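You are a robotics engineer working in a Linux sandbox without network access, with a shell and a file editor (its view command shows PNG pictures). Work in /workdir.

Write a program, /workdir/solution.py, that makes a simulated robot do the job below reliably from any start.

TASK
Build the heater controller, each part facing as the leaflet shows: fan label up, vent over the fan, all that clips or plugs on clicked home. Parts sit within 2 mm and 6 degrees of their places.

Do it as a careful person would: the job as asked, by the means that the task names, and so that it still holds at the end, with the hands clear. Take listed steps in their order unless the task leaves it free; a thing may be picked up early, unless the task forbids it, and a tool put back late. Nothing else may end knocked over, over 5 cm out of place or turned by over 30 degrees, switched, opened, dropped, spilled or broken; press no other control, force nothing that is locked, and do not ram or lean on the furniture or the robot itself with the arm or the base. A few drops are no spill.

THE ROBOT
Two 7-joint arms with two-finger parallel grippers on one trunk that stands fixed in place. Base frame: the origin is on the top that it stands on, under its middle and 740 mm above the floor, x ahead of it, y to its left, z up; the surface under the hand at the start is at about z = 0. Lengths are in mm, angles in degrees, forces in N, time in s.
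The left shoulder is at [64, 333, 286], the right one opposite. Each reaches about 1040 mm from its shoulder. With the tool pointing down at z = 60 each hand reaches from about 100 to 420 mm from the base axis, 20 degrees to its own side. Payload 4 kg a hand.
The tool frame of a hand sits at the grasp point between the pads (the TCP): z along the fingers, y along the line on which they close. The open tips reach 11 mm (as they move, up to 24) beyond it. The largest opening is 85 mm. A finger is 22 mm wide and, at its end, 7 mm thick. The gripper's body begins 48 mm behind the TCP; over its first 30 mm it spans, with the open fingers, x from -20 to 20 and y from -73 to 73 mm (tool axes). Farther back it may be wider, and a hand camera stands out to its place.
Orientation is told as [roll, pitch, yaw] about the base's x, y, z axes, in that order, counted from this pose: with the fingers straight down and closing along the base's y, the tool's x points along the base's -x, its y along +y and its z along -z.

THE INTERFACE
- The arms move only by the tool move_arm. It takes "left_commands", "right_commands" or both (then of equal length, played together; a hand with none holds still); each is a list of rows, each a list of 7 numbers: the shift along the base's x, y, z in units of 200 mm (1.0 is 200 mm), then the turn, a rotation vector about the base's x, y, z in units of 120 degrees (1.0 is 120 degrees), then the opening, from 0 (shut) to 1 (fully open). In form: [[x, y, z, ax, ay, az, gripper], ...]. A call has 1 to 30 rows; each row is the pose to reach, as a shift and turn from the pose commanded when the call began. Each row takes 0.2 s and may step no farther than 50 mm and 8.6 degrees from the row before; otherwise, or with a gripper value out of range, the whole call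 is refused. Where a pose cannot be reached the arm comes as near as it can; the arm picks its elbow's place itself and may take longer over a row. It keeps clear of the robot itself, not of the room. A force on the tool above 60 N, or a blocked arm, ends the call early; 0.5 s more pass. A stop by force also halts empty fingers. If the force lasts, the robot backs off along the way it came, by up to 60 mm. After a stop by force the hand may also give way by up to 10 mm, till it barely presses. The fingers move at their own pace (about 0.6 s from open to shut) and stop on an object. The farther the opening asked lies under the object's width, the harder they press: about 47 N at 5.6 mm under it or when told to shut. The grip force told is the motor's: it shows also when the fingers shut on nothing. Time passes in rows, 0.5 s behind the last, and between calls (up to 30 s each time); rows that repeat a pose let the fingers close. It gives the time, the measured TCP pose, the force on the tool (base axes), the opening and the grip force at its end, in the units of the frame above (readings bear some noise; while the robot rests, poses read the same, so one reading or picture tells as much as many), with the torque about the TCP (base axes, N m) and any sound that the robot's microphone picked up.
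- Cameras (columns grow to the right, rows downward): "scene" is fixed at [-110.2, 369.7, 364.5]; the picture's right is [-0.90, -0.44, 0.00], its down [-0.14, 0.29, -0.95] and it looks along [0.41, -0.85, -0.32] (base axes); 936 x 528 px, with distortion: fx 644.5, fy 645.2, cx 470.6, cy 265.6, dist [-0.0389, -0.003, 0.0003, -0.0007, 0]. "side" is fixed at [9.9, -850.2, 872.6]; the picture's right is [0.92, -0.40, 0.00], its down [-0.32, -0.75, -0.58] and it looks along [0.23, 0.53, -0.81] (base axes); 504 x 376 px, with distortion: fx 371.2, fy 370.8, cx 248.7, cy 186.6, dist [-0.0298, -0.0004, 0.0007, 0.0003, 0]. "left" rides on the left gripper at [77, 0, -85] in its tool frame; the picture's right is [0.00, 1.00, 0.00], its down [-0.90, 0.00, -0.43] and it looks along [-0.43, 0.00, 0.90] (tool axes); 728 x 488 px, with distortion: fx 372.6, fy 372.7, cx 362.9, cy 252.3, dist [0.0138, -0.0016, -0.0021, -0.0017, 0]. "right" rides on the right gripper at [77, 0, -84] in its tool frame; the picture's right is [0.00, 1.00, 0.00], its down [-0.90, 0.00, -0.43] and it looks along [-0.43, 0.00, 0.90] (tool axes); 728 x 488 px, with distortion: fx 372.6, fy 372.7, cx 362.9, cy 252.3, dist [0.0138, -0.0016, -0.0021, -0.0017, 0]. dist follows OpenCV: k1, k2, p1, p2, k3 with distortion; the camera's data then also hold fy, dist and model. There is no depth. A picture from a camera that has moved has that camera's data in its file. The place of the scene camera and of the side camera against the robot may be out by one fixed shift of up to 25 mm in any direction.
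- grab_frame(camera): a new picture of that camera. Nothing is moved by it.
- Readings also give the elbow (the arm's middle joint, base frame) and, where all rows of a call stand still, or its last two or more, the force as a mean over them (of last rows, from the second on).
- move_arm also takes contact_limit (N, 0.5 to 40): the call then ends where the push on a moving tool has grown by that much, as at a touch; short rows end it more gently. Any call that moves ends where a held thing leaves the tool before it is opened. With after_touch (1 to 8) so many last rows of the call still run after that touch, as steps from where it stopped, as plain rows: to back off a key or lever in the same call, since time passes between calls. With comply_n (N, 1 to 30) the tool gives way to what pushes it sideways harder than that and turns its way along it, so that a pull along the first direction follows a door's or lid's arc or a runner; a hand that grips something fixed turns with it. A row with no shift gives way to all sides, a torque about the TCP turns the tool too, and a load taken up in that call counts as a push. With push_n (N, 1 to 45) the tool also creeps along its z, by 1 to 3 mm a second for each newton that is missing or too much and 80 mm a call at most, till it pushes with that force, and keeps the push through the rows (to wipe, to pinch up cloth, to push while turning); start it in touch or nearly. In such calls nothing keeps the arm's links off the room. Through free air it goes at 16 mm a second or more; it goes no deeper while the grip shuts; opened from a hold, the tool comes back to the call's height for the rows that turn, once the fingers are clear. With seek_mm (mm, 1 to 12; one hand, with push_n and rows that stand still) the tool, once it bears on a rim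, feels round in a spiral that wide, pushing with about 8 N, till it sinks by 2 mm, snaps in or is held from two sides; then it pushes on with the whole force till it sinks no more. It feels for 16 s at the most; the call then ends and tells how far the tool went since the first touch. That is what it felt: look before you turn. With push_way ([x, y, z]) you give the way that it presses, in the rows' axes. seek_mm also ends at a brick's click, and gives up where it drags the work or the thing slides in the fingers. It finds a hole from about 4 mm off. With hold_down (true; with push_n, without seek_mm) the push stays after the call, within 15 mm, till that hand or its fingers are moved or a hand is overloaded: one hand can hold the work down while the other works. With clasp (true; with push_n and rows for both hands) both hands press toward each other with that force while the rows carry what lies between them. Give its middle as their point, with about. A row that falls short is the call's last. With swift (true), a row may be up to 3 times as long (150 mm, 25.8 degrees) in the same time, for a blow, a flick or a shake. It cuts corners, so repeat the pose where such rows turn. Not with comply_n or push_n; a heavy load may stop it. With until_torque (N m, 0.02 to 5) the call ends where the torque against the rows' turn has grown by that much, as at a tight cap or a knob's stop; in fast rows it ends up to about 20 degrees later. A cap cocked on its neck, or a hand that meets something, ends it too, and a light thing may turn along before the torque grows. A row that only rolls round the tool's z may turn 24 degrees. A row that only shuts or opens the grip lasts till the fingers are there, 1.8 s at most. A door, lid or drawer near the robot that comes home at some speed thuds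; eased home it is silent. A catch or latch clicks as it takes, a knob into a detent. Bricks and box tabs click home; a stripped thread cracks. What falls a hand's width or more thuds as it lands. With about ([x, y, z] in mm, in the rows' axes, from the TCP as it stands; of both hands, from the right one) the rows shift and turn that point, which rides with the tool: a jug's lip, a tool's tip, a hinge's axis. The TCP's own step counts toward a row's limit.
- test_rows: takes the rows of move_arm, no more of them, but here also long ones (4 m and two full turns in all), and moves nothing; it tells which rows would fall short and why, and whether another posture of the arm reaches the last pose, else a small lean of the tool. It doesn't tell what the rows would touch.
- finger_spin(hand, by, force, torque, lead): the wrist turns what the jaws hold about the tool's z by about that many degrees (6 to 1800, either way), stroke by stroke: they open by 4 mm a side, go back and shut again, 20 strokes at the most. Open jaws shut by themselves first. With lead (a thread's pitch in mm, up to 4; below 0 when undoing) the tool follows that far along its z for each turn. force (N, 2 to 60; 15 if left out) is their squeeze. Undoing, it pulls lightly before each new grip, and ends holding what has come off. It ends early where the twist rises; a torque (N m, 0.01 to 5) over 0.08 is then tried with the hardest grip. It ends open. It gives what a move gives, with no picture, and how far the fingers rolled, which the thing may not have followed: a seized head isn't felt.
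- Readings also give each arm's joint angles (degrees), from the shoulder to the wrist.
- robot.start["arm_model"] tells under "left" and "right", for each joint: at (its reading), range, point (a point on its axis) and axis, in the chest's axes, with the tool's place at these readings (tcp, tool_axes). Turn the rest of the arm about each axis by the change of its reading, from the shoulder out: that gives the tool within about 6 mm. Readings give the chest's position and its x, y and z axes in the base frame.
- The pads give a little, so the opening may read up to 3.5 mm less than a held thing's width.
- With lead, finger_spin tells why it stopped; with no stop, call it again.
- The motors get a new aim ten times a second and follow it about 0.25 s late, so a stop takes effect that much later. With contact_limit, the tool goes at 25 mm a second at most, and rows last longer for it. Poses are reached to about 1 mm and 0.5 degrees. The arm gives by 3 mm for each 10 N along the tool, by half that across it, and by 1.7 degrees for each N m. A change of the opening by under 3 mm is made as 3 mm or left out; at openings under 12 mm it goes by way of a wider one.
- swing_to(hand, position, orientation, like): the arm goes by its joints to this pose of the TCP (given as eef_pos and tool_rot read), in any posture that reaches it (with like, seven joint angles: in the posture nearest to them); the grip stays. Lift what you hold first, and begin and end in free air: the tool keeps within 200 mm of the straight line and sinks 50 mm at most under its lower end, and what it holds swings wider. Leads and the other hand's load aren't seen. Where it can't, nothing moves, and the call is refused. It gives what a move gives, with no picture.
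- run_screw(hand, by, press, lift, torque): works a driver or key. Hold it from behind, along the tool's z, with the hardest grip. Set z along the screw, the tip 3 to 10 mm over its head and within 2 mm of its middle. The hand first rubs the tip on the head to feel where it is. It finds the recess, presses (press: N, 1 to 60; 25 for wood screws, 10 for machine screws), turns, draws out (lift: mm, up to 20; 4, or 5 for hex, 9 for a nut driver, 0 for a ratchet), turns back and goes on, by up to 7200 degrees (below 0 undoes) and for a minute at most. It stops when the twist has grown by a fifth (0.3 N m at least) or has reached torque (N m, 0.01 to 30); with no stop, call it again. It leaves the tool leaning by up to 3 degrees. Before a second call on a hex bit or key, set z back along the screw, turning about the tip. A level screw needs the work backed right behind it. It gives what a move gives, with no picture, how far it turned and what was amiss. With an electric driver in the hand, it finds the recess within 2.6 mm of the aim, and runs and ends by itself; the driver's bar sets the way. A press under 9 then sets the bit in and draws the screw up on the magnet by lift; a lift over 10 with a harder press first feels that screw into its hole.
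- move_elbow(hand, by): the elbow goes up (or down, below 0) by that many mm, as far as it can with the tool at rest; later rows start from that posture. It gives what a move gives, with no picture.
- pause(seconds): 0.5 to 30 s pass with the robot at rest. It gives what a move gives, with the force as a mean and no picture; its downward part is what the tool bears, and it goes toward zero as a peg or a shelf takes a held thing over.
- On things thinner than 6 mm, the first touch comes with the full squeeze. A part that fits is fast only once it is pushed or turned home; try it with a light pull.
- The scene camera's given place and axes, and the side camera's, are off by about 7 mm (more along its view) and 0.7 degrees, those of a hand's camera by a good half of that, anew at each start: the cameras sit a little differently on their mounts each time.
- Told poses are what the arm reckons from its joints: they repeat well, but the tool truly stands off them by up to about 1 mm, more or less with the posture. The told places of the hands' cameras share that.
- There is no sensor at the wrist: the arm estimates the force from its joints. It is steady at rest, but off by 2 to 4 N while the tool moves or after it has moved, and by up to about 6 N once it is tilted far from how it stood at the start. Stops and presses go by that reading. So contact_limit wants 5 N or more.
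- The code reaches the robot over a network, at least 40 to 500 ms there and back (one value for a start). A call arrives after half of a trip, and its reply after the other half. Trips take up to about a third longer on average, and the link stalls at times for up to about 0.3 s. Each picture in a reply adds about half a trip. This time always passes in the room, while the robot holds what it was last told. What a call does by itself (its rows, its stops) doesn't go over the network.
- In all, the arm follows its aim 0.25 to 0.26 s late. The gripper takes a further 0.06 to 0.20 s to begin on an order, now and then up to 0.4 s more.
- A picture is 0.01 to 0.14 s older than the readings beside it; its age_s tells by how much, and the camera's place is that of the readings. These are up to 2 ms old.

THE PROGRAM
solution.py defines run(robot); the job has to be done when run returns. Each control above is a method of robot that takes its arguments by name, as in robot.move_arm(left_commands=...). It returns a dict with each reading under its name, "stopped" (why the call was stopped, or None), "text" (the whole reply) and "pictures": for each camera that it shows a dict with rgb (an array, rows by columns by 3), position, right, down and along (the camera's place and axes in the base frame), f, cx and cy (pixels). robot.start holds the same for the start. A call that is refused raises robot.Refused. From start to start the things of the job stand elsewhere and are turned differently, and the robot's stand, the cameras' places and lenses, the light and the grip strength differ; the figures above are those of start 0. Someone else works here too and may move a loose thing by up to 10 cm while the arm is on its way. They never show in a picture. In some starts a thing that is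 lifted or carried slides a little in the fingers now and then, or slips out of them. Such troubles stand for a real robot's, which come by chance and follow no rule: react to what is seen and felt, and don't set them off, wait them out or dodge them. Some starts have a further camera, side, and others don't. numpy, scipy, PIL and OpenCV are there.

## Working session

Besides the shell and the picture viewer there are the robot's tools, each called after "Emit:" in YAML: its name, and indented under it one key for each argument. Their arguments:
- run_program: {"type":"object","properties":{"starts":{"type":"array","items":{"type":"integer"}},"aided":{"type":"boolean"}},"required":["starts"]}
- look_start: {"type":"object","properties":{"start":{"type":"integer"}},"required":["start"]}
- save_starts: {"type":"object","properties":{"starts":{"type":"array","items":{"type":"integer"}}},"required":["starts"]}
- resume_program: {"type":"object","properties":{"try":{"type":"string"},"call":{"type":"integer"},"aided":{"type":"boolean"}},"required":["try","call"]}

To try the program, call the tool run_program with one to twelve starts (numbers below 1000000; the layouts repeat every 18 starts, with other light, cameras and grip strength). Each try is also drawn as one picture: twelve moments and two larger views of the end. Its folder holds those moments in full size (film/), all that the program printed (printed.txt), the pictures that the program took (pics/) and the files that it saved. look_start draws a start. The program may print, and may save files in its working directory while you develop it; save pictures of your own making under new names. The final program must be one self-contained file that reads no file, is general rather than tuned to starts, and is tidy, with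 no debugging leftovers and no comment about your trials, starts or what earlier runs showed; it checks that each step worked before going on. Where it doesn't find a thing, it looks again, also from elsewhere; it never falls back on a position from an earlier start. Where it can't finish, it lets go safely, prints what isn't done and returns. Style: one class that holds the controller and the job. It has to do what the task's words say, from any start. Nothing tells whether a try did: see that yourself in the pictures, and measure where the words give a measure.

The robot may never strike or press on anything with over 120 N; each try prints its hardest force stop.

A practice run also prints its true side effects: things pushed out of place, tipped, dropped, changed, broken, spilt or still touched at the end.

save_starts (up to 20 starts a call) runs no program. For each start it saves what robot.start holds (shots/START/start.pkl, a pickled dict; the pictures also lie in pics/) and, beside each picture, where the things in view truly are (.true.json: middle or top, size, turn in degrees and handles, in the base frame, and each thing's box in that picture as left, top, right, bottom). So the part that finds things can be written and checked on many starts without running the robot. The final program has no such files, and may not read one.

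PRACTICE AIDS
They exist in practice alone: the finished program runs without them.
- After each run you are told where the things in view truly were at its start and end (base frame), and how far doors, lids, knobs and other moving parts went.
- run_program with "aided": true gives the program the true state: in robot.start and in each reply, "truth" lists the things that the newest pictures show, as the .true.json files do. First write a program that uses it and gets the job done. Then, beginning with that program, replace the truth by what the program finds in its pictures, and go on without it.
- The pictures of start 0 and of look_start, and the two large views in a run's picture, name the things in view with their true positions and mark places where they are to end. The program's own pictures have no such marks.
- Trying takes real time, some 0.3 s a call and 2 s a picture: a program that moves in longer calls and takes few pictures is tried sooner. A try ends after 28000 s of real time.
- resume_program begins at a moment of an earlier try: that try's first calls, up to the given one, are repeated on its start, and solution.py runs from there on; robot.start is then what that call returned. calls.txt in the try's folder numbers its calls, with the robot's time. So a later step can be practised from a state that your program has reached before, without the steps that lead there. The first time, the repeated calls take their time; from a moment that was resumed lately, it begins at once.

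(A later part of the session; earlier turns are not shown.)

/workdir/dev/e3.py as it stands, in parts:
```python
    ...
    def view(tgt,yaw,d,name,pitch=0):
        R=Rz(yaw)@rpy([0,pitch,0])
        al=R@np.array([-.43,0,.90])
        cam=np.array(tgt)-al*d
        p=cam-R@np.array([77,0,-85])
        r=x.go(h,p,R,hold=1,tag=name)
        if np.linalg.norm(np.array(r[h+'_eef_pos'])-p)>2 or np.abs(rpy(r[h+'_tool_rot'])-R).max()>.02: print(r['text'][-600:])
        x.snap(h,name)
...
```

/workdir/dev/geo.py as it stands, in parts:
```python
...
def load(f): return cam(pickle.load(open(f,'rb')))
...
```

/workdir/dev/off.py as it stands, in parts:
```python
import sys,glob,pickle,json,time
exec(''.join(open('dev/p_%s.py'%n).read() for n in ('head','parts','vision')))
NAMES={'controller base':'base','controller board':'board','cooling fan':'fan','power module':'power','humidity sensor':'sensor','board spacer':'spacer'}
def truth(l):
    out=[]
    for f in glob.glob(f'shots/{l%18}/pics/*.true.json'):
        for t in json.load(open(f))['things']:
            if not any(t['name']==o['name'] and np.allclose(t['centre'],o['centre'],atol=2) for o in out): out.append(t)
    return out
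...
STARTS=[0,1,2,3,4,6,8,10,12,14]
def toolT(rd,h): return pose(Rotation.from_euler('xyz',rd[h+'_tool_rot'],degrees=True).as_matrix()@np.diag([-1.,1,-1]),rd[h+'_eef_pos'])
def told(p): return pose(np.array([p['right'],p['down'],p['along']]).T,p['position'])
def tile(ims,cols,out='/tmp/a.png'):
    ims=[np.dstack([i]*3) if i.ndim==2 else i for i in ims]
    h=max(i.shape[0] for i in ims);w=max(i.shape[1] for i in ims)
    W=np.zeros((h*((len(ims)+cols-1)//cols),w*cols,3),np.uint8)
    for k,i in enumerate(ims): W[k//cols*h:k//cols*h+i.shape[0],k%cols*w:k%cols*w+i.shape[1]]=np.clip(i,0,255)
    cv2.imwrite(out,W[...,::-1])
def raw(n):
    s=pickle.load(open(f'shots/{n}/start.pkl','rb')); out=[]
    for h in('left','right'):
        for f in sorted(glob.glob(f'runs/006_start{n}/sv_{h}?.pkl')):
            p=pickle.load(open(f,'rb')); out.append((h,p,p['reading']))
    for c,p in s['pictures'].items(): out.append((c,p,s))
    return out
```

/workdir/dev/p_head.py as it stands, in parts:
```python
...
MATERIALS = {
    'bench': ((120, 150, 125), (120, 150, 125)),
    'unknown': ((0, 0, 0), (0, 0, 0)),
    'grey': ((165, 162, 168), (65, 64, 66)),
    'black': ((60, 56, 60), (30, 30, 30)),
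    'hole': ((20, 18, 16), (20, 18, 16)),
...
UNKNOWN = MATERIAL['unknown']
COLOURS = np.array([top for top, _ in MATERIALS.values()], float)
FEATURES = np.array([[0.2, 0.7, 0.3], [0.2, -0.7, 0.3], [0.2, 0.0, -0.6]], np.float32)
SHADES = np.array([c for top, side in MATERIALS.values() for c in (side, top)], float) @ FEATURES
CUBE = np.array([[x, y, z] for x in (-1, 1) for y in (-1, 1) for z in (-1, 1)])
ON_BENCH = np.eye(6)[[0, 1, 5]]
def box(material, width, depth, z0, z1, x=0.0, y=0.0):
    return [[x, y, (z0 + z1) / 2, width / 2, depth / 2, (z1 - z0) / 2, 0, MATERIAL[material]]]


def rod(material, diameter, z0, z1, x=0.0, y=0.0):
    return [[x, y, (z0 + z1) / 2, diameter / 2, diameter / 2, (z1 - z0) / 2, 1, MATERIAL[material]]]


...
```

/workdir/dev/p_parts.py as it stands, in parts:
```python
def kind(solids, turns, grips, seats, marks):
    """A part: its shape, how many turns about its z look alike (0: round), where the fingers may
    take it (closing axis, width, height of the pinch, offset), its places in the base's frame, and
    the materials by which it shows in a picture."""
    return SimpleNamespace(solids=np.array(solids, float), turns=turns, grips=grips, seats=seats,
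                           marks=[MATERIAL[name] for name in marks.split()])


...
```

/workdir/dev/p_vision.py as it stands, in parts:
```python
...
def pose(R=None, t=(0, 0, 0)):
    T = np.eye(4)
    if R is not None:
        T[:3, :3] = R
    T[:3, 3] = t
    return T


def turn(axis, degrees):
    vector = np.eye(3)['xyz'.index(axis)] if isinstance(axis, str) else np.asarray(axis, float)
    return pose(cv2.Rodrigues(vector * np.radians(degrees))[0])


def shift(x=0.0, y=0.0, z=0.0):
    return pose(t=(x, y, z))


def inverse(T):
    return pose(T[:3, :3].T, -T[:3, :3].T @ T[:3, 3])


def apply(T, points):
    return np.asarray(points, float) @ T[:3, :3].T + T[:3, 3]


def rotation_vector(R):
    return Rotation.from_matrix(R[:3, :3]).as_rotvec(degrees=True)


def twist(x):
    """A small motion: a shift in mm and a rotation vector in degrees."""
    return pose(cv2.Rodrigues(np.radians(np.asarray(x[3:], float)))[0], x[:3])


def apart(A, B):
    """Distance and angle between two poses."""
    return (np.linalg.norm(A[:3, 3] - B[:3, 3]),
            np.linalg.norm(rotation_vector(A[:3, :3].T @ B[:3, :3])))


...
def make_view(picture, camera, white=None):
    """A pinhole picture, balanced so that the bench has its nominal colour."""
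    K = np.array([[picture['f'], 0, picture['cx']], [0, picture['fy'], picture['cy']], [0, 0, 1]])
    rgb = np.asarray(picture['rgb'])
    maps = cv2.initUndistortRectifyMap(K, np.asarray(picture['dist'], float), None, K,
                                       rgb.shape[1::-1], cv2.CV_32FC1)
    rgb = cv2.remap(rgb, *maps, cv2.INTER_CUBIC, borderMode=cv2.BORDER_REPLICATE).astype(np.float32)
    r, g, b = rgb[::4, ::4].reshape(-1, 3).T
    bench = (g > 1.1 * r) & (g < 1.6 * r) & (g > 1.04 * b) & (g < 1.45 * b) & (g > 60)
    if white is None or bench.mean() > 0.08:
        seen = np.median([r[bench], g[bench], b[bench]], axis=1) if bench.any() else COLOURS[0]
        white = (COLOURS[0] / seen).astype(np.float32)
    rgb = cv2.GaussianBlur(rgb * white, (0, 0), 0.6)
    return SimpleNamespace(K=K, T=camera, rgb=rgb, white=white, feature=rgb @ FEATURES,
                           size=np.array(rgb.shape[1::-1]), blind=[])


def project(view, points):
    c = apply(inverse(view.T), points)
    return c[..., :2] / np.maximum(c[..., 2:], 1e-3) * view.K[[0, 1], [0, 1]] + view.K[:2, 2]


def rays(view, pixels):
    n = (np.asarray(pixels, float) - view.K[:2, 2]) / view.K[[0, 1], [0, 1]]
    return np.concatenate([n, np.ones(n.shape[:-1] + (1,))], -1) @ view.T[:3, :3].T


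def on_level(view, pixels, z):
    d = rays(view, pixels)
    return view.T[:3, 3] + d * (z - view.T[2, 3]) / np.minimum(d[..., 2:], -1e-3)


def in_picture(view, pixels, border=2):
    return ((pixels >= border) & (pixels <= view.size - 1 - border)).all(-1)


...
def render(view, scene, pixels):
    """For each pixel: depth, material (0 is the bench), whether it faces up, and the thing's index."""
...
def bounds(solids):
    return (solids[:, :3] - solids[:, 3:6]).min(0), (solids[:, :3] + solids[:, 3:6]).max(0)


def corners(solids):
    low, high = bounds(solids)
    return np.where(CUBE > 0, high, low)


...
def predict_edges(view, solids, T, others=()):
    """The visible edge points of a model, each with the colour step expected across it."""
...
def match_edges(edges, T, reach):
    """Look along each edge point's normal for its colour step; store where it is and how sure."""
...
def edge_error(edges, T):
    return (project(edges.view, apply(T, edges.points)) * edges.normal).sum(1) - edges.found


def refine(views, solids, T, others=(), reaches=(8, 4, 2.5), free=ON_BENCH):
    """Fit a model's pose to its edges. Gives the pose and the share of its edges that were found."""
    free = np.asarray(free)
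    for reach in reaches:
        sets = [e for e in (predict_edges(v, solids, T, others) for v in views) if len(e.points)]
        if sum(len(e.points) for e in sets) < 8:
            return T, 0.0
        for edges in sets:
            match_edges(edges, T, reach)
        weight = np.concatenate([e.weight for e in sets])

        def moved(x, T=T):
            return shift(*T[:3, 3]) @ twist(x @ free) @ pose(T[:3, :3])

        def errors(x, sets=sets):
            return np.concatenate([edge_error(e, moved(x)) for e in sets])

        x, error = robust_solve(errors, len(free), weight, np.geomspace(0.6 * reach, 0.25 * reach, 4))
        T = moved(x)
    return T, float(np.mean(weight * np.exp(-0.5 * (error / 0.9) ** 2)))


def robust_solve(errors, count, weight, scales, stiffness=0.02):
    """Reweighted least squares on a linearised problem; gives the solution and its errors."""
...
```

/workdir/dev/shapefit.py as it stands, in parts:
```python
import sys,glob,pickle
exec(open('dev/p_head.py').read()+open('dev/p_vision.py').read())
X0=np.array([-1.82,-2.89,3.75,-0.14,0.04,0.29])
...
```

View /tmp/a.png

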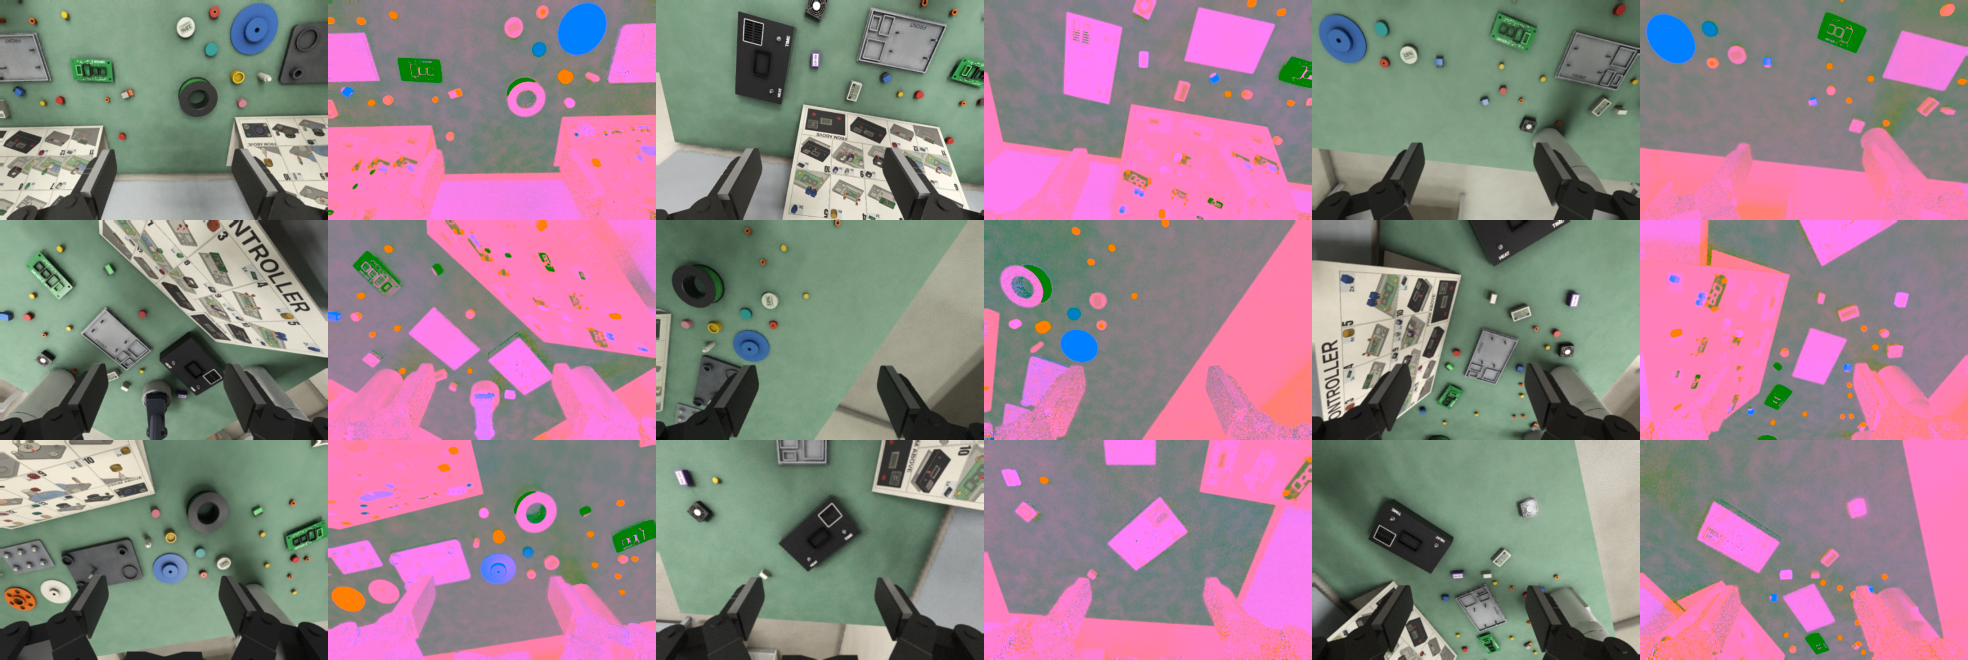

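```bash
cd /workdir && python3 - <<'EOF'
import re
s=open('dev/p_vision.py').read()
s=s.replace("""    return SimpleNamespace(K=K, T=camera, rgb=rgb, white=white, feature=rgb @ FEATURES,
                           size=np.array(rgb.shape[1::-1]), blind=[])
""","""    tint = rgb[..., ::2] - rgb[..., 1:2] * np.float32(COLOURS[0, ::2] / COLOURS[0, 1])
    bench = (np.linalg.norm(tint, axis=2) < 0.1 * rgb[..., 1] + 1.5) & (rgb[..., 1] > 22)
    return SimpleNamespace(K=K, T=camera, rgb=rgb, white=white, feature=rgb @ FEATURES, bench=bench,
                           size=np.array(rgb.shape[1::-1]), blind=[])
""")
open('dev/p_vision.py','w').write(s)
EOF
cat > dev/p_find.py <<'EOF'


def likeness(rgb, colour):
    """How well pixels match a material's colour, allowing for shade and some glare (0 to 1)."""
    light, level = rgb.mean(-1), colour.mean(-1)
    tint, own = rgb - light[..., None], colour - level[..., None]
    share = np.clip((tint * own).sum(-1) / ((own * own).sum(-1) + 1), 0.35, 1.8)
    off_tint = np.linalg.norm(tint - share[..., None] * own, axis=-1) / (11 + 0.09 * np.linalg.norm(tint, axis=-1))
    off_light = np.maximum(np.maximum(0.55 * level - light, light - 1.3 * level - 35), 0) / 20
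    return np.exp(-0.5 * (off_tint ** 2 + off_light ** 2))


def patch(view, solids, T, count):
    """A grid of about count pixels over a model and a rim around it, and the area that each stands for."""
    outline = project(view, apply(T, corners(solids)))
    rim = 2 + 0.1 * np.ptp(outline, axis=0).min()
    low, high = np.maximum(outline.min(0) - rim, 0), np.minimum(outline.max(0) + rim, view.size - 1)
    step = max(1, int(np.sqrt(np.prod(np.maximum(high - low, 0)) / count) + 0.5))
    x, y = np.meshgrid(*(np.arange(int(a), int(b) + 1, step) for a, b in zip(low, high)))
    return np.c_[x.ravel(), y.ravel()], step ** 2


def agreement(view, solids, T, others=(), count=500):
    """How well the colours on and around a model match the picture (0 to 1)."""
    pixels, _ = patch(view, solids, T, count)
    if len(pixels) < 20:
        return 0.0
    _, material, up, owner = render(view, [(solids, T)] + list(others), pixels)
    bench = view.bench[pixels[:, 1], pixels[:, 0]]
    own = (owner == 0) & (material != UNKNOWN)
    if own.sum() < 8:
        return 0.0
    shade = 2 * material[own] + up[own]
    match = likeness(view.rgb[pixels[own, 1], pixels[own, 0]], PALETTE[shade]) * ~(bench & up)[own]
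    weight = np.bincount(shade)[shade] ** -0.4 * np.where(up[own], 1, 0.5)
    around = bench[owner < 0]
    return float(np.average(match, weights=weight) * (0.3 + 0.7 * (around.sum() + 1) / (len(around) + 1)))


def hidden(view, scene, margin=3):
    """The pixels that the given things cover."""
    mask = np.zeros(view.size[::-1], np.uint8)
    for solids, T in scene:
        for solid in solids:
            points = apply(T, outline_points(solid))
            ahead = apply(inverse(view.T), points)[:, 2] > 5
            if ahead.sum() > 2:
                hull = cv2.convexHull(np.clip(project(view, points[ahead]), -3e4, 3e4).astype(np.int32))
                cv2.fillConvexPoly(mask, hull, 1)
    return cv2.dilate(mask, np.ones((2 * margin + 1,) * 2, np.uint8)) > 0


def outline_points(solid):
    """The corners of a box or a ring of points at both ends of a rod."""
    return solid[:3] + solid[3:6] * (RING if solid[6] else CUBE)


def blobs(view, mask):
    """Middle, area and median colour of each patch of a mask."""
    mask = cv2.morphologyEx(mask.astype(np.uint8), cv2.MORPH_OPEN, np.ones((3, 3), np.uint8))
    _, _, stats, middles = cv2.connectedComponentsWithStats(mask, connectivity=4)
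    return [(middle, stat[4]) for stat, middle in zip(stats[1:], middles[1:]) if stat[4] > 25]


def resting(solids, R, x=0.0, y=0.0, level=0.0):
    """The pose of a model turned by R whose middle is over (x, y) and that stands on a level."""
    low, high = bounds(solids)
    T = R @ shift(*(-(low + high) / 2))
    return shift(x, y, level - apply(T, corners(solids))[:, 2].min()) @ T


def settle_on_blob(view, solids, T, middle, marks, others):
    """Move a model over the bench till it shows where a blob does. Gives the pose and its area."""
    area, z = 0, middle_of(solids, T)[2]
    for _ in range(2):
        pixels, each = patch(view, solids, T, 300)
        if len(pixels) < 20:
            break
        _, material, _, owner = render(view, [(solids, T)] + others, pixels)
        shown = pixels[(owner == 0) & (np.isin(material, marks) if marks else True)]
        area = len(shown) * each
        if area:
            T = shift(*(on_level(view, middle, z) - on_level(view, shown.mean(0), z))) @ T
    return T, area


def middle_of(solids, T):
    return apply(T, np.mean(bounds(solids), axis=0))


def recognise(view, kind, middle, area, rests, marks=(), others=()):
    """The best pose of a kind of part for a blob, and its score (0 to 1)."""
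    solids, others, trials = kind.solids, list(others), []
    for R, level, span in rests:
        start = resting(solids, R, level=level)
        x, y, _ = on_level(view, middle, middle_of(solids, start)[2])
        for k, yaw in enumerate(np.arange(0, span, 20)):
            T, shown = settle_on_blob(view, solids, shift(x, y) @ turn('z', yaw) @ start, middle, marks, others)
            if not 0.55 * area < shown < 1.7 * area:
                if k == 0 and not 0.4 * area < shown < 2.5 * area:
                    break
                continue
            trials.append((agreement(view, solids, T, others, 300), T))
            if k == 3 and max(t[0] for t in trials) < 0.2:
                break
    best = (0.0, None)
    trials.sort(key=lambda t: -t[0])
    for match, T in trials[:4]:
        if match > max(0.25, 0.7 * trials[0][0]):
            reach = np.clip(0.13 * np.sqrt(area), 3, 16)
            T, quality = refine([view], solids, T, others, np.geomspace(reach, 2.5, 2 + int(reach / 5)))
            best = max(best, (np.sqrt(quality) * agreement(view, solids, T, others), T), key=lambda b: b[0])
    return best
EOF
python3 - <<'EOF'
s=open('/workdir/dev/p_head.py').read()
s=s.replace("""SHADES = np.array([c for top, side in MATERIALS.values() for c in (side, top)], float) @ FEATURES
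""","""PALETTE = np.array([c for top, side in MATERIALS.values() for c in (side, top)], float)
SHADES = PALETTE @ FEATURES
""").replace("""ON_BENCH""","""RING = np.array([[np.cos(a), np.sin(a), z] for a in np.arange(16) * np.pi / 8 for z in (-1, 1)])
ON_BENCH""")
open('/workdir/dev/p_head.py','w').write(s)
s=open('/workdir/dev/off.py').read()
s=s.replace("('head','parts','vision')","('head','parts','vision','find')")
s+='''
POSTS=np.array(sum([rod('unknown',100,0,340,60,y) for y in(330,-330)],[])+rod('unknown',96,0,62)+rod('unknown',72,62,92)+box('unknown',184,56,88,114,-15),float)
def fingers(g): return np.array(sum([box('unknown',24,16,-30,13,0,s*(g/2+7))+box('unknown',34,44,-90,-22,0,s*(g/2+16)) for s in (1,-1)],[]))
def views(n,hands_only=True):
    out=[]
    for c,p,rd in raw(n):
        if c not in('left','right') and hands_only: continue
        v=make_view(p,told(p)); v.told=v.T; v.hand=c; v.blind=[(POSTS,np.eye(4))]
        if c in('left','right'): v.blind.append((fingers(rd[c+'_finger_gap']),toolT(rd,c)))
        out.append(v)
    return out
'''
open('/workdir/dev/off.py','w').write(s)
EOF
cat > /tmp/t2.py <<'EOF'
exec(open('dev/off.py').read())
n=int(sys.argv[1]); V=views(n); ims=[]
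for v in V[:8]:
    t=time.time(); im=v.rgb.copy(); hid=hidden(v,v.blind); im[hid]*=.5
    for mid,area in blobs(v,~v.bench&~hid):
        res=[]
        if rays(v,mid)[2]>-.3: continue
        for name,k in KINDS.items():
            rests=[(turn('y',-90),0,360)] if name in('relay','plug') else [(np.eye(4),13 if name=='board' else 0,360/k.turns if k.turns else 1)]
            s,T=recognise(v,k,mid,area,rests)
            if T is not None: res.append((round(s,2),name))
        res.sort(reverse=True)
        for j,(s,name) in enumerate(res[:2]): cv2.putText(im,f'{name[:4]}{int(s*100)}',(int(mid[0])+6,int(mid[1])+12*j),0,.42,(255,255,0) if j==0 else (0,0,255),1,cv2.LINE_AA)
    print(time.time()-t); ims.append(im)
tile([ims[i] for i in map(int,sys.argv[2])],2)
EOF
python3 /tmp/t2.py 0 0246
```

```text
2.4349982738494873
1.6889500617980957
2.4207913875579834
2.8010618686676025
1.8132717609405518
2.175434112548828
1.821774959564209
0.5926241874694824
```

View /tmp/a.png

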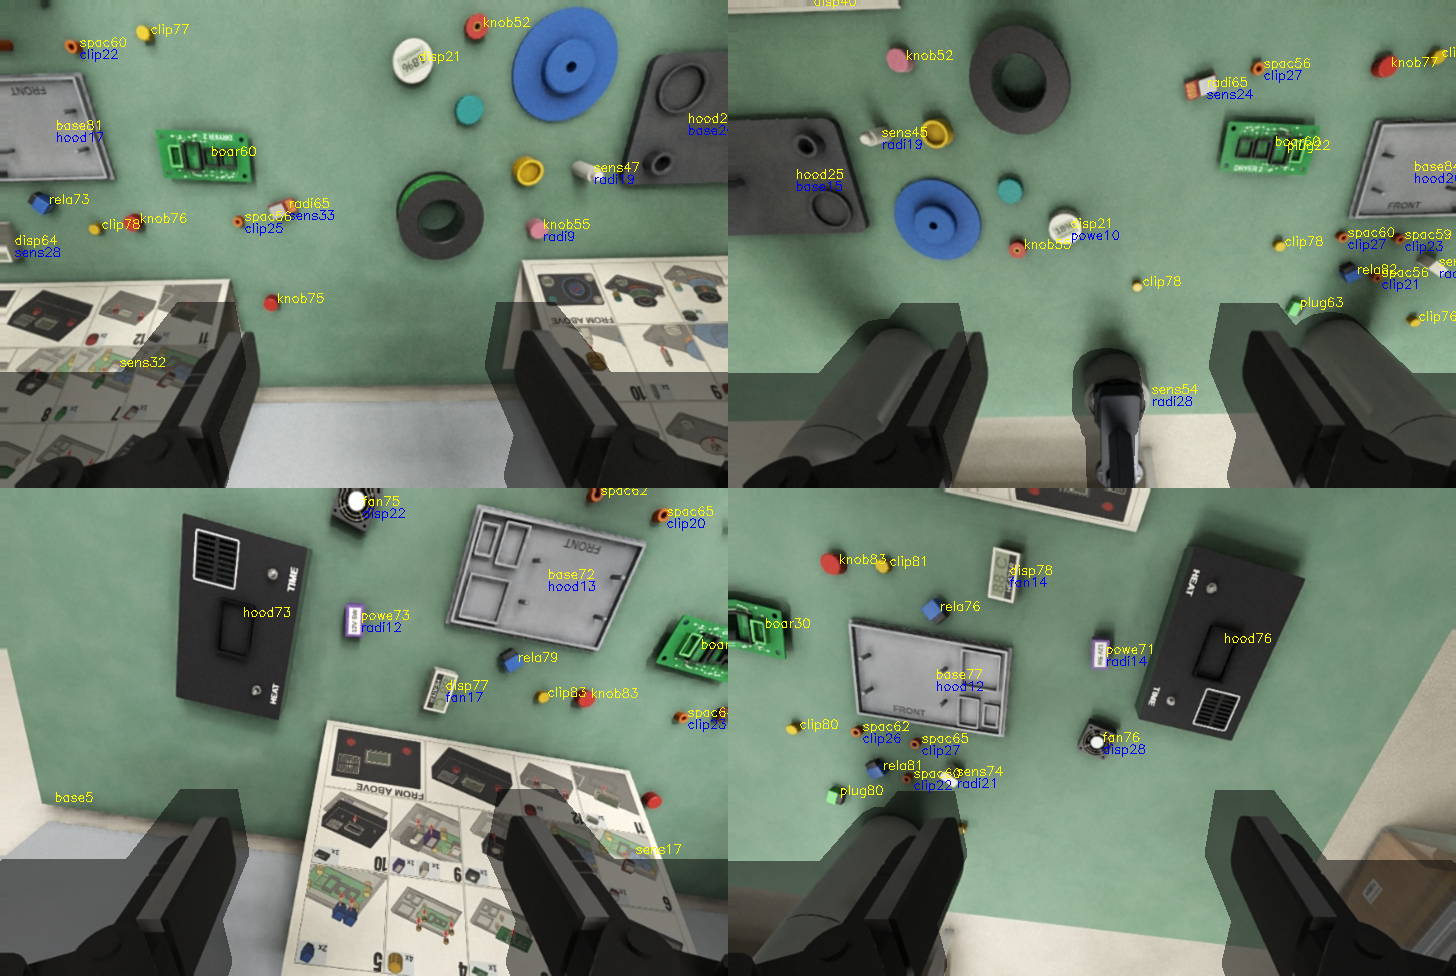

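```bash
cd /workdir && ls runs/004_start0/*.pkl | xargs -n1 basename | tr '\n' ' '; cat > dev/p_hand.py <<'EOF'


def tip_reach(gap):
    """How far the fingertips stand beyond the TCP at an opening."""
    return np.sqrt(57.0 ** 2 - (gap / 2 - 5.5) ** 2) - 32.5


def finger_solids(gap):
    tip, solids = tip_reach(gap), []
    for side in (1, -1):
        for width, inner, outer, back, front in ((22, 0, 7.5, 14, 0), (22, 0, 10.5, 26, 14), (22, 0, 13, 38, 26),
                                                 (28, 0, 27, 56, 38)):
            solids += box('unknown', width, outer - inner, tip - back, tip - front, 0, side * (gap + inner + outer) / 2)
    return np.array(solids)


def hand_solids(gap):
    """The gripper with its camera and wrist, in the tool frame."""
    return np.r_[finger_solids(gap),
                 box('unknown', 40, max(gap + 60, 128), -78, tip_reach(gap) - 56) + box('unknown', 60, 110, -105, -78)
                 + rod('unknown', 80, -142, -105) + rod('unknown', 94, -356, -142)
                 + box('unknown', 72, 36, -140, -82, 66) + box('unknown', 26, 40, -125, -85, -42)
                 + box('unknown', 40, 92, -172, -140, 58)]
EOF
sed -i "s/('head','parts','vision','find')/('head','parts','vision','find','hand')/" dev/off.py
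cat > /tmp/t3.py <<'EOF'
exec(open('dev/off.py').read())
X0=np.array([-1.82,-2.89,3.75,-0.14,0.04,0.29]); ims=[]
for f in sorted(glob.glob('runs/004_start0/fing*.pkl'))[:6]:
    p=pickle.load(open(f,'rb')); v=make_view(p,told(p)@twist(X0)); rd=p['reading']; g=rd['right_finger_gap']
    im=255*(np.clip(v.rgb,0,255)/255)**.55
    for S,c in((finger_solids(g),(255,0,0)),(hand_solids(g)[8:9],(0,0,255))):
        m=hidden(v,[(S,toolT(rd,'right'))],0).astype(np.uint8)
        im[(cv2.dilate(m,np.ones((3,3)))-m)>0]=c
    ims.append(im[200:]); print(g)
tile(ims,2)
EOF
python3 /tmp/t3.py
```

```text
disp0.pkl disp1.pkl disp2.pkl disp3.pkl fan0.pkl fan1.pkl fan2.pkl fan3.pkl fing0.pkl fing20.pkl fing40.pkl hand0.pkl hand1.pkl hand2.pkl hand3.pkl hand4.pkl hood0.pkl hood1.pkl hood2.pkl hood3.pkl hood4.pkl hood5.pkl hood6.pkl hood7.pkl plug0.pkl plug1.pkl plug2.pkl plug3.pkl radio0.pkl radio1.pkl radio2.pkl radio3.pkl relay0.pkl relay1.pkl relay2.pkl relay3.pkl 0.0
20.4
40.0
```

View /tmp/a.png

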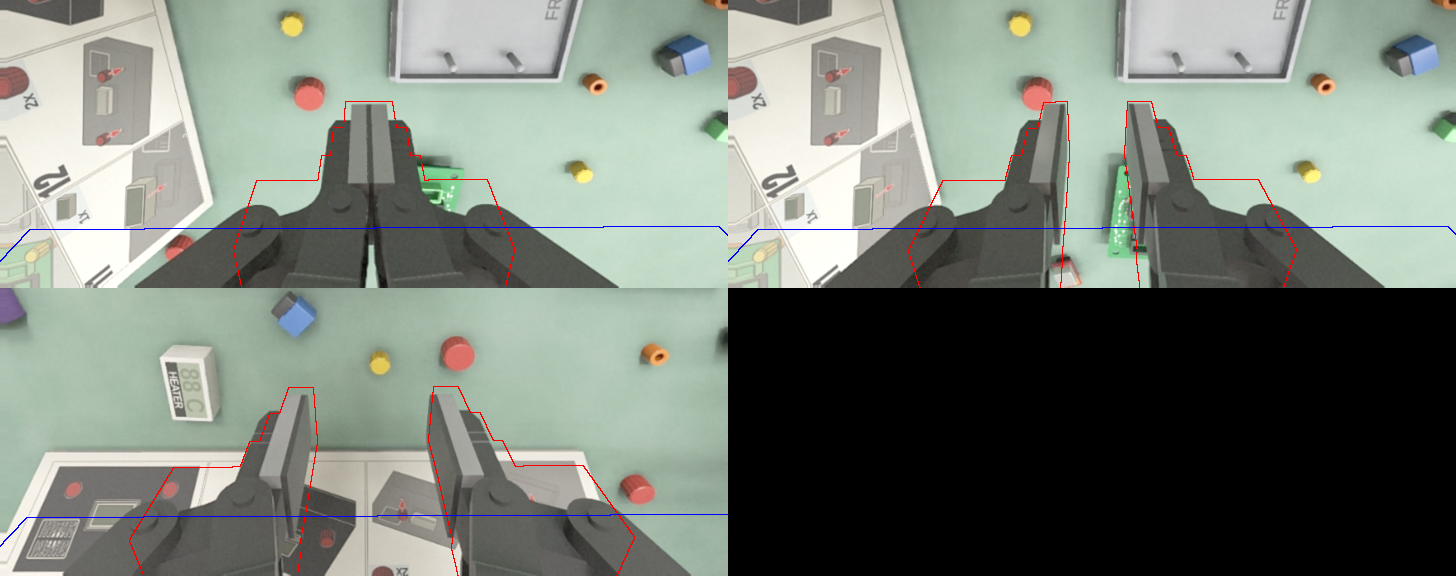

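```bash
cd /workdir && python3 - <<'EOF'
s=open('dev/p_hand.py').read()
s=s.replace("""((22, 0, 7.5, 14, 0), (22, 0, 10.5, 26, 14), (22, 0, 13, 38, 26),
                                                 (28, 0, 27, 56, 38)):
            solids += box('unknown', width, outer - inner, tip - back, tip - front, 0, side * (gap + inner + outer) / 2)""",
"""FINGER:
            solids += box('unknown', width, outer - inner, tip - back, tip - front,
                          0, side * (gap + inner + outer) / 2)""")
s=s.replace("def tip_reach","# A finger's pieces: width, distance of both faces from the pad, and of both ends from the tip.\nFINGER = [(22, 0, 7, 13, 0), (22, 0, 13, 40, 13), (28, 0, 28, 56, 40), (28, 0, 36, 66, 50)]\n\n\ndef tip_reach")
open('dev/p_hand.py','w').write(s)
s=open('dev/off.py').read()
s=s.replace("v.blind.append((fingers(rd[c+'_finger_gap']),toolT(rd,c)))","v.blind.append((finger_solids(rd[c+'_finger_gap']),toolT(rd,c)))")
open('dev/off.py','w').write(s)
s=open('dev/p_find.py').read()
s=s.replace("""def recognise(""","""def share_seen(view, solids, T, others=()):
    \"\"\"The part of a model that is in the picture and that nothing else hides.\"\"\"
    points = apply(T, np.mean(bounds(solids), axis=0) + np.ptp(bounds(solids), axis=0) * LATTICE)
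    pixels, distance = project(view, points), apply(inverse(view.T), points)[:, 2]
    return float(np.mean(in_picture(view, pixels) & (distance > 10) & (render(view, others, pixels)[0] > distance)))


def recognise(""")
s=s.replace("best = max(best, (np.sqrt(quality) * agreement(view, solids, T, others), T), key=lambda b: b[0])","""seen = min(1.0, share_seen(view, solids, T, others) / 0.8)
            best = max(best, (np.sqrt(quality * seen) * agreement(view, solids, T, others), T), key=lambda b: b[0])""")
open('dev/p_find.py','w').write(s)
s=open('dev/p_head.py').read()
s=s.replace("ON_BENCH","LATTICE = np.stack(np.meshgrid(*[[-0.4, -0.13, 0.13, 0.4]] * 3), -1).reshape(-1, 3)\nON_BENCH")
open('dev/p_head.py','w').write(s)
EOF
cat > /tmp/t4.py <<'EOF'
exec(open('dev/off.py').read())
for n in map(int,sys.argv[1:]):
    V=views(n); D=[]
    for iv,v in enumerate(V):
        hid=hidden(v,v.blind)
        for mid,area in blobs(v,~v.bench&~hid):
            if rays(v,mid)[2]>-.3: continue
            for name,k in KINDS.items():
                rests=[(turn('y',-90),0,360)] if name in('relay','plug') else [(np.eye(4),13 if name=='board' else 0,360/k.turns if k.turns else 1)]
                s,T=recognise(v,k,mid,area,rests)
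                if T is not None and s>.15: D.append((s,name,T,iv))
    pickle.dump(D,open(f'/tmp/det{n}.pkl','wb'))
EOF
(python3 /tmp/t4.py 0 1 2 3 4 & python3 /tmp/t4.py 6 8 10 12 14; wait)
cat > /tmp/t5.py <<'EOF'
exec(open('dev/off.py').read())
for n in STARTS:
    D=sorted(pickle.load(open(f'/tmp/det{n}.pkl','rb')),key=lambda d:-d[0]); C=[]
    for d in D:
        m=middle_of(KINDS[d[1]].solids,d[2])
        for c in C:
            if np.linalg.norm(c['m']-m)<18:
                if c['k']==d[1]: c['s'].append(d[0])
                break
        else: C.append(dict(k=d[1],m=m,s=[d[0]]))
    print(n,end=': ')
    for name,k in KINDS.items():
        cs=[c for c in C if c['k']==name]; N=max(1,len(k.seats))
        print(name[:3],','.join(f"{int(100*c['s'][0])}/{len(c['s'])}" for c in cs[:N])+'|'+','.join(f"{int(100*c['s'][0])}" for c in cs[N:N+2]),end=' ')
    print()
EOF
python3 /tmp/t5.py
```

```text
0: bas 84/7|16 spa 65/6,65/5,64/6,59/3| boa 59/4|59 cli 82/8,81/3,80/5,76/3|71 rel 82/3,78/7|36 rad 72/6|65,30 plu 79/2|23,22 fan 77/4| sen 73/4|53,46 pow 76/6| hoo 75/5|33,31 dis 79/8|25,22 kno 83/7,78/3|76,58 
1: bas 80/6|23,21 spa 65/4,64/7,63/7,63/5| boa 62/7| cli 84/6,83/6,82/6,81/7| rel 78/3,78/4| rad 74/6| plu 75/7|21 fan 76/4| sen 79/2|47,44 pow 75/3| hoo 74/4|34,18 dis 76/7|29,27 kno 82/6,82/8|56,54 
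2: bas 76/6|18,16 spa 64/7,61/7,60/6,30/2| boa 63/8| cli 85/8,81/9,80/8,80/5| rel 75/7,68/6|31 rad 63/5| plu 66/8|32,23 fan 71/3|25 sen 75/5|49,36 pow 68/3| hoo 72/4|26,25 dis 70/5|30,21 kno 85/8,79/9|69,65 
3: bas 79/6|23,18 spa 62/7,62/9,58/4,56/8| boa 62/8|18 cli 87/8,85/7,81/4,77/7| rel 78/4,74/6| rad 63/6| plu 73/8|24,22 fan 76/8|35,22 sen 67/4|41,34 pow 74/4| hoo 74/6|21,19 dis 71/9|54,37 kno 79/7,77/2|67,60 
4: bas 87/5|76,15 spa 62/3,62/5,60/4,57/3|49,42 boa 59/3|52 cli 85/4,83/5,81/2,81/4|73,73 rel 74/3,72/3|51 rad 63/4|49,19 plu 59/1|36 fan 78/2|23,22 sen 79/3|42,23 pow 78/4| hoo 80/4|60,38 dis 77/8|35,26 kno 84/4,79/3|67,66 
6: bas 78/7|23 spa 63/3,63/2,59/4,59/5|55 boa 63/5| cli 83/5,80/5,78/5,76/5| rel 78/3,73/5| rad 69/4| plu 70/4| fan 57/4| sen 73/5|47,35 pow 80/5|16 hoo 70/3|35,26 dis 70/6|23,22 kno 79/4,76/3|61,55 
8: bas 75/8|19,19 spa 65/6,63/7,61/5,60/9| boa 60/7| cli 81/7,80/8,80/7,78/7| rel 69/8,68/5|24 rad 59/6| plu 68/4|20,20 fan 79/4|19 sen 70/4|46 pow 81/6| hoo 77/3|34,23 dis 75/5|32,21 kno 82/7,82/7|69,63 
10: bas 88/8| spa 64/4,63/5,60/4,60/4| boa 61/7| cli 85/6,83/6,81/4,80/4| rel 78/5,76/7|18 rad 58/3| plu 73/8|29,24 fan 81/3|45 sen 87/6|46,37 pow 76/4| hoo 67/5|39,35 dis 70/5|29,26 kno 82/4,80/8|65,63 
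12: bas 76/4|25,19 spa 63/3,61/3,60/8,55/3|37 boa 58/5| cli 82/7,80/4,79/4,78/1|71 rel 76/5,74/5|18 rad 66/6| plu 74/8|19,19 fan 74/3|31,20 sen 78/3|46,39 pow 78/1| hoo 71/4|39,23 dis 76/4|39,26 kno 77/4,76/3|65,65 
14: bas 81/7|23,15 spa 62/3,60/6,59/4,59/4| boa 62/7| cli 84/4,81/8,80/6,80/4|67 rel 74/6,70/6|16 rad 62/2| plu 68/5|23,22 fan 68/3|48,30 sen 72/2|49,39 pow 74/3| hoo 67/5|36,18 dis 73/7|29,25 kno 79/7,79/6|58,57 
```

```bash
cd /workdir && cat > /tmp/t6.py <<'EOF'
exec(open('dev/off.py').read())
for n in (4,0,12):
    D=pickle.load(open(f'/tmp/det{n}.pkl','rb'))
    for name in ('base','hood','board','clip'):
        print(n,name,[(d[3],int(d[0]*100),*d[2][:2,3].round().astype(int).tolist()) for d in D if d[1]==name and d[0]>.5][:40 if n!=4 else 14] if (name!='clip' or n==12) else '')
    print([ (c,round(p['age_s'],2)) for c,p,rd in raw(n)])
EOF
python3 /tmp/t6.py; cat runs/006_start4/printed.txt | cut -c1-150 | head -12
```

```text
4 base [(0, 73, 326, -291), (2, 83, 334, -293), (3, 82, 330, -286), (4, 76, 317, -297), (5, 68, 332, -304), (6, 87, 336, -287)]
4 hood [(3, 80, 397, -503), (4, 60, 379, -512), (5, 62, 392, -517), (6, 68, 397, -503), (7, 58, 386, -497), (8, 51, 379, -512)]
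4 board [(0, 59, 408, -102), (2, 56, 416, -103), (3, 58, 412, -98), (5, 52, 413, -124)]
4 clip 
[('left', 0.05), ('left', 0.03), ('left', 0.04), ('left', 0.05), ('right', 0.05), ('right', 0.05), ('right', 0.04), ('right', 0.05), ('scene', 0.05), ('right', 0.05), ('left', 0.03), ('side', 0.04)]
0 base [(0, 68, 334, -381), (2, 70, 323, -402), (3, 84, 338, -397), (4, 72, 323, -390), (5, 80, 323, -391), (6, 77, 323, -391), (9, 50, 334, -382)]
0 hood [(4, 72, 426, -711), (5, 65, 424, -712), (6, 75, 425, -713), (7, 74, 427, -713), (8, 63, 426, -711)]
0 board [(0, 59, 365, -167), (2, 59, 354, -186), (3, 56, 369, -182), (5, 58, 355, -175), (9, 53, 364, -168)]
0 clip 
[('left', 0.04), ('left', 0.04), ('left', 0.04), ('left', 0.02), ('right', 0.03), ('right', 0.05), ('right', 0.02), ('right', 0.02), ('scene', 0.09), ('right', 0.05), ('left', 0.04), ('side', 0.08)]
12 base [(4, 58, 201, 8), (5, 76, 205, 3), (6, 74, 201, 3), (7, 76, 200, 7)]
12 hood [(4, 71, 420, -351), (5, 66, 421, -356), (6, 60, 417, -357), (8, 67, 420, -352)]
12 board [(2, 57, 253, 190), (4, 58, 247, 183), (7, 55, 243, 183)]
12 clip [(0, 79, 280, 305), (1, 72, 284, 308), (1, 69, 178, 294), (2, 79, 286, 305), (2, 73, 181, 290), (2, 71, 54, 200), (4, 82, 281, 302), (4, 78, 325, -171), (5, 75, 326, -175), (6, 76, 323, -176), (6, 81, 278, 297), (6, 80, 169, 281), (7, 78, 37, 191), (7, 77, 168, 286), (7, 72, 277, 301), (8, 79, 281, 301), (8, 79, 326, -172)]
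[('left', 0.04), ('left', 0.03), ('left', 0.04), ('left', 0.04), ('right', 0.04), ('right', 0.05), ('right', 0.05), ('right', 0.04), ('scene', 0.08), ('right', 0.05), ('left', 0.04), ('side', 0.07)]
```

```bash
cd /workdir && cat >> dev/p_find.py <<'EOF'


def adjust(things, hand):
    """Find how a hand's camera really sits, by fitting it together with the things that it saw."""
    seen = []
    for thing in things:
        sets = []
        for _, view, T in thing.sightings:
            if view.hand == hand:
                sets.append(predict_edges(view, thing.kind.solids, T))
                match_edges(sets[-1], T, 2.5)
        if sets:
            seen.append((thing, sets))
    weight = [e.weight / (1 + len(e.weight) / 300) for _, sets in seen for e in sets]
    mount, poses = np.zeros(6), [thing.T for thing, _ in seen]

    def errors(x):
        camera, out = twist(mount + x[:6]), []
        for (_, sets), T, step in zip(seen, poses, x[6:].reshape(-1, 3)):
            for edges in sets:
                edges.view.T = edges.view.told @ camera
                out.append(edge_error(edges, nudged(T, step @ ON_BENCH)))
        return np.concatenate(out + [(mount + x[:6]) / MOUNT_SPREAD])

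    weight = np.concatenate(weight + [np.full(6, 4.0)])
    for scales in ((30, 10, 3), (3, 1, 0.7)):
        x, _ = robust_solve(errors, 6 + 3 * len(seen), weight, scales)
        mount = mount + x[:6]
        poses = [nudged(T, step @ ON_BENCH) for T, step in zip(poses, x[6:].reshape(-1, 3))]
    for (thing, _), T in zip(seen, poses):
        thing.T = T
    return twist(mount)
EOF
python3 - <<'EOF'
s=open('dev/p_vision.py').read()
s=s.replace("""def apart(A, B):""","""def nudged(T, x):
    \"\"\"A pose moved by a small motion about its own origin, in the base's axes.\"\"\"
    return shift(*T[:3, 3]) @ twist(x) @ pose(T[:3, :3])


def apart(A, B):""")
s=s.replace("""        def moved(x, T=T):
            return shift(*T[:3, 3]) @ twist(x @ free) @ pose(T[:3, :3])

        def errors(x, sets=sets):
            return np.concatenate([edge_error(e, moved(x)) for e in sets])
""","""        def errors(x, sets=sets, T=T):
            return np.concatenate([edge_error(e, nudged(T, x @ free)) for e in sets])
""").replace("T = moved(x)","T = nudged(T, x @ free)")
open('dev/p_vision.py','w').write(s)
s=open('dev/p_head.py').read()
s=s.replace("ON_BENCH","MOUNT_SPREAD = np.array([8, 8, 8, 2, 2, 2])\nON_BENCH")
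open('dev/p_head.py','w').write(s)
s=open('dev/off.py').read()
s+='''
def alike(kind,T,ref):
    """T turned by the kind's symmetry to be nearest to ref"""
    c=[T@turn('z',a) for a in (np.arange(kind.turns)*360/kind.turns if kind.turns else np.arange(0,360,2))]
    return min(c,key=lambda c:-np.trace(c[:3,:3].T@ref[:3,:3]))
def things_of(n,V):
    D=sorted(pickle.load(open(f'/tmp/det{n}.pkl','rb')),key=lambda d:-d[0]); C=[]
    for s,name,T,iv in D:
        if s<.4: continue
        k=KINDS[name]; m=middle_of(k.solids,T)
        for c in C:
            if np.linalg.norm(c.m-m)<28:
                if c.name==name:
                    T=alike(k,T,c.T)
                    if apart(T,c.T)[1]<15: c.sightings.append((s,V[iv],T))
                break
        else: C.append(SimpleNamespace(name=name,kind=k,m=m,T=T,sightings=[(s,V[iv],T)]))
    out=[]
    for name,k in KINDS.items(): out+=[c for c in C if c.name==name][:max(1,len(k.seats))]
    return out
'''
open('dev/off.py','w').write(s)
EOF
cat > /tmp/t7.py <<'EOF'
exec(open('dev/off.py').read())
np.set_printoptions(suppress=True,linewidth=200)
TR={'controller base':'base','controller board':'board','cooling fan':'fan','power module':'power','humidity sensor':'sensor','board spacer':'spacer','board clip':'clip','relay':'relay','radio module':'radio'}
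ST={}
for n in STARTS:
    V=views(n); th=things_of(n,V); tr=truth(n)
    for h in('left','right'):
        t=time.time(); M=adjust(th,h); x=np.r_[M[:3,3],rotation_vector(M)]; e=[]
        for c in th:
            if sum(v.hand==h for _,v,_ in c.sightings)>1 and c.name in TR.values():
                m=middle_of(c.kind.solids,c.T)
                e.append(min((m[:2]-q['centre'][:2] for q in tr if TR.get(q['name'])==c.name),key=np.linalg.norm))
        print(n,h,x.round(2),'n',len(e),'err',np.mean(e,0).round(1),np.std(e,0).round(1),round(time.time()-t,1))
        for c in th:
            for s,v,T in c.sightings:
                if v.hand==h:
                    T,q=refine([v],c.kind.solids,c.T,reaches=(3,2))
                    px,_=patch(v,c.kind.solids,T,1500); R=[render(v,[(c.kind.solids,T)],px+o) for o in((0,0),(1.2,0),(-1.2,0),(0,1.2),(0,-1.2))]
                    sh=np.array([2*r[1]+r[2] for r in R]); ok=(sh==sh[0]).all(0)&(R[0][3]==0)
                    for u in np.unique(sh[0][ok]):
                        p=px[ok&(sh[0]==u)]
                        if len(p)>3: ST.setdefault((c.name,list(MATERIALS)[u//2],u%2),[]).append(np.median(v.rgb[p[:,1],p[:,0]],0))
for k,a in sorted(ST.items(),key=lambda k:(k[0][1],k[0][2])):
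    a=np.array(a); a=a[np.argsort(a.sum(1))]; N=len(a)
    if N>5: print(k[0],k[1],'up' if k[2] else 'side',N,*[a[max(0,int(f*N)-2):int(f*N)+3].mean(0).round().astype(int) for f in(.03,.25,.5,.75,.97)])
EOF
python3 /tmp/t7.py
```

```text
0 left [-6.15 -4.05 -2.81  0.05 -0.46  0.21] n 11 err [ 1.3 -1. ] [0.3 0.4] 0.4
0 right [-2.01 -2.55  3.95 -0.11  0.06  0.27] n 12 err [ 0.4 -2.2] [0.4 0.4] 0.4
1 left [-0.82 -0.44  5.24 -0.26  0.08 -0.23] n 13 err [-0.2  0.3] [0.2 0.3] 0.4
1 right [ 0.32  3.34  7.03  0.17 -0.1  -0.42] n 13 err [-0.6 -1.6] [0.6 0.5] 0.4
2 left [ -3.26  -1.4  -10.57  -0.12   0.3   -0.17] n 14 err [ 1.5 -0.2] [0.7 0.8] 0.5
2 right [-1.7  -0.58 -2.64 -0.18  0.17 -0.11] n 13 err [ 1.4 -1.2] [0.5 0.9] 0.4
3 left [-4.27  4.35 -3.43  0.22 -0.11 -0.32] n 12 err [-1.   0.3] [0.4 0.4] 0.5
3 right [-1.78  0.98  3.75  0.24  0.2  -0.12] n 15 err [-0.7  1.6] [0.9 0.7] 0.6
4 left [ 1.41  2.16  2.46 -0.16 -0.39  0.42] n 12 err [ 1.1 -0.1] [0.4 0.4] 0.4
4 right [ 1.34  6.   -2.43 -0.6   0.18  0.38] n 5 err [1.7 1.8] [0.8 0.5] 0.3
6 left [-0.77  3.07 -0.24  0.14  0.09  0.06] n 9 err [ 0.2 -0.4] [0.2 0.3] 0.4
6 right [ 4.52 -1.42 -5.86  0.39  0.21 -0.27] n 8 err [-0.6 -1.3] [0.4 0.4] 0.4
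8 left [ 1.79 -0.11  0.91  0.29 -0.13  0.01] n 15 err [-0.9  0.2] [0.9 1. ] 0.6
8 right [-0.61 -0.09 -1.88 -0.46 -0.44  0.3 ] n 15 err [ 0.7 -1.1] [0.5 0.4] 0.5
10 left [-2.26 -0.43 -2.89 -0.38  0.   -0.74] n 13 err [ 1.2 -0.7] [0.9 0.7] 0.5
10 right [ 5.39 -1.29 -4.39 -0.26  0.28 -0.24] n 11 err [-1.9 -0.1] [1.  0.9] 0.5
12 left [  0.47   5.72 -12.17  -0.09  -0.01   0.08] n 5 err [-3.7 -0.9] [0.9 0.9] 0.1
12 right [-1.18 -1.86  2.88  0.08 -0.23  0.29] n 13 err [-1.  -0.4] [1.2 0.6] 0.5
14 left [-3.71 -1.18 -3.04  0.18  0.17  0.01] n 11 err [ 1.  11.2] [ 4.6 33.5] 0.4
14 right [-0.14  3.3  -7.7  -0.08  0.09 -0.09] n 10 err [ 0.6 -0.1] [1.1 0.6] 0.4
board black side 42 [ 5 16  7] [ 7 20  9] [ 9 24 13] [12 30 16] [19 37 23]
relay black side 50 [12 15 13] [15 20 17] [22 27 23] [26 32 29] [36 45 41]
plug black side 25 [15 22 16] [21 28 22] [24 33 25] [27 35 28] [35 45 36]
fan black side 32 [13 16 13] [19 22 19] [23 28 23] [29 34 29] [47 51 46]
hood black side 36 [ 9 11 10] [21 27 21] [32 42 34] [52 67 55] [72 91 75]
board black up 14 [38 50 39] [45 58 46] [54 65 55] [62 71 63] [69 79 69]
relay black up 92 [43 44 46] [51 56 62] [65 68 71] [84 88 91] [126 137 151]
plug black up 44 [41 48 42] [55 62 55] [62 68 62] [74 77 72] [ 98 105  96]
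display black up 61 [85 88 76] [111 111 100] [123 122 111] [130 134 120] [145 145 134]
fan black up 35 [52 51 46] [63 63 58] [72 71 66] [87 84 78] [137 136 132]
hood black up 43 [34 34 33] [40 39 39] [45 43 44] [48 47 48] [61 59 60]
relay blue side 81 [14 28 44] [24 40 56] [31 50 68] [45 69 92] [ 61  93 131]
relay blue up 96 [ 52  89 155] [ 72 110 179] [ 79 123 194] [ 93 139 209] [151 180 224]
radio copper up 45 [156 101  49] [186 124  70] [217 147  79] [221 160 105] [242 199 157]
base grey side 52 [38 39 39] [47 48 48] [55 56 57] [65 67 66] [79 81 80]
base grey up 62 [123 127 123] [148 148 148] [160 161 160] [175 175 175] [203 205 202]
spacer hole up 73 [34  4  1] [46 10  3] [60 12  2] [79 21  4] [119  47   8]
board hole up 17 [22 70 32] [34 79 48] [54 89 64] [ 65 102  72] [ 73 113  81]
board laminate up 59 [ 46 116  61] [ 59 142  75] [ 61 145  79] [ 66 154  84] [ 83 162  98]
display lcd up 62 [114 124 100] [135 143 118] [145 154 128] [156 164 138] [166 175 149]
board lime side 26 [ 8 56 12] [15 66 19] [20 73 23] [24 82 29] [ 37 100  40]
plug lime side 45 [26 61 29] [33 73 35] [44 92 48] [ 60 112  62] [ 77 151  80]
plug lime up 45 [ 94 176  97] [121 215 122] [129 223 130] [140 238 142] [157 250 158]
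radio metal side 34 [99 57 37] [86 68 53] [100  77  63] [93 94 80] [115 114 102]
radio metal up 48 [133 133 124] [189 186 177] [213 210 202] [244 242 234] [278 270 260]
spacer orange side 168 [53 24  6] [64 32 12] [71 37 14] [92 48 19] [127  67  30]
spacer orange up 130 [143  81  43] [188 109  59] [216 126  67] [234 136  69] [250 170 116]
power purple side 34 [22 18 30] [33 26 47] [37 29 52] [44 35 58] [57 45 78]
power purple up 26 [ 85  71 103] [118  97 142] [141 114 166] [163 138 190] [185 166 202]
knob red side 97 [42 13  8] [57 21 15] [64 26 19] [80 28 22] [120  45  35]
radio red up 15 [91 42 34] [117  58  50] [143  67  63] [162 105  97] [175 148 142]
knob red up 113 [118  42  37] [189  61  53] [209  67  58] [222  81  72] [236 128 121]
sensor white side 35 [64 67 56] [69 73 62] [75 80 68] [88 92 79] [106 109  95]
display white side 59 [64 67 55] [76 81 67] [87 90 76] [106 108  94] [144 144 129]
sensor white up 38 [189 187 170] [223 221 206] [242 240 226] [258 249 235] [290 284 274]
power white up 37 [152 149 141] [199 195 188] [214 211 205] [240 236 232] [262 255 251]
fan white up 34 [215 215 204] [234 241 232] [255 253 244] [268 265 254] [289 284 275]
display white up 46 [181 183 165] [218 215 198] [230 227 213] [238 234 220] [264 256 242]
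clip yellow side 187 [52 47 11] [66 57 15] [76 67 18] [98 85 27] [145 125  43]
clip yellow up 229 [196 165  42] [219 188  54] [231 200  62] [254 216  67] [256 227 113]
```

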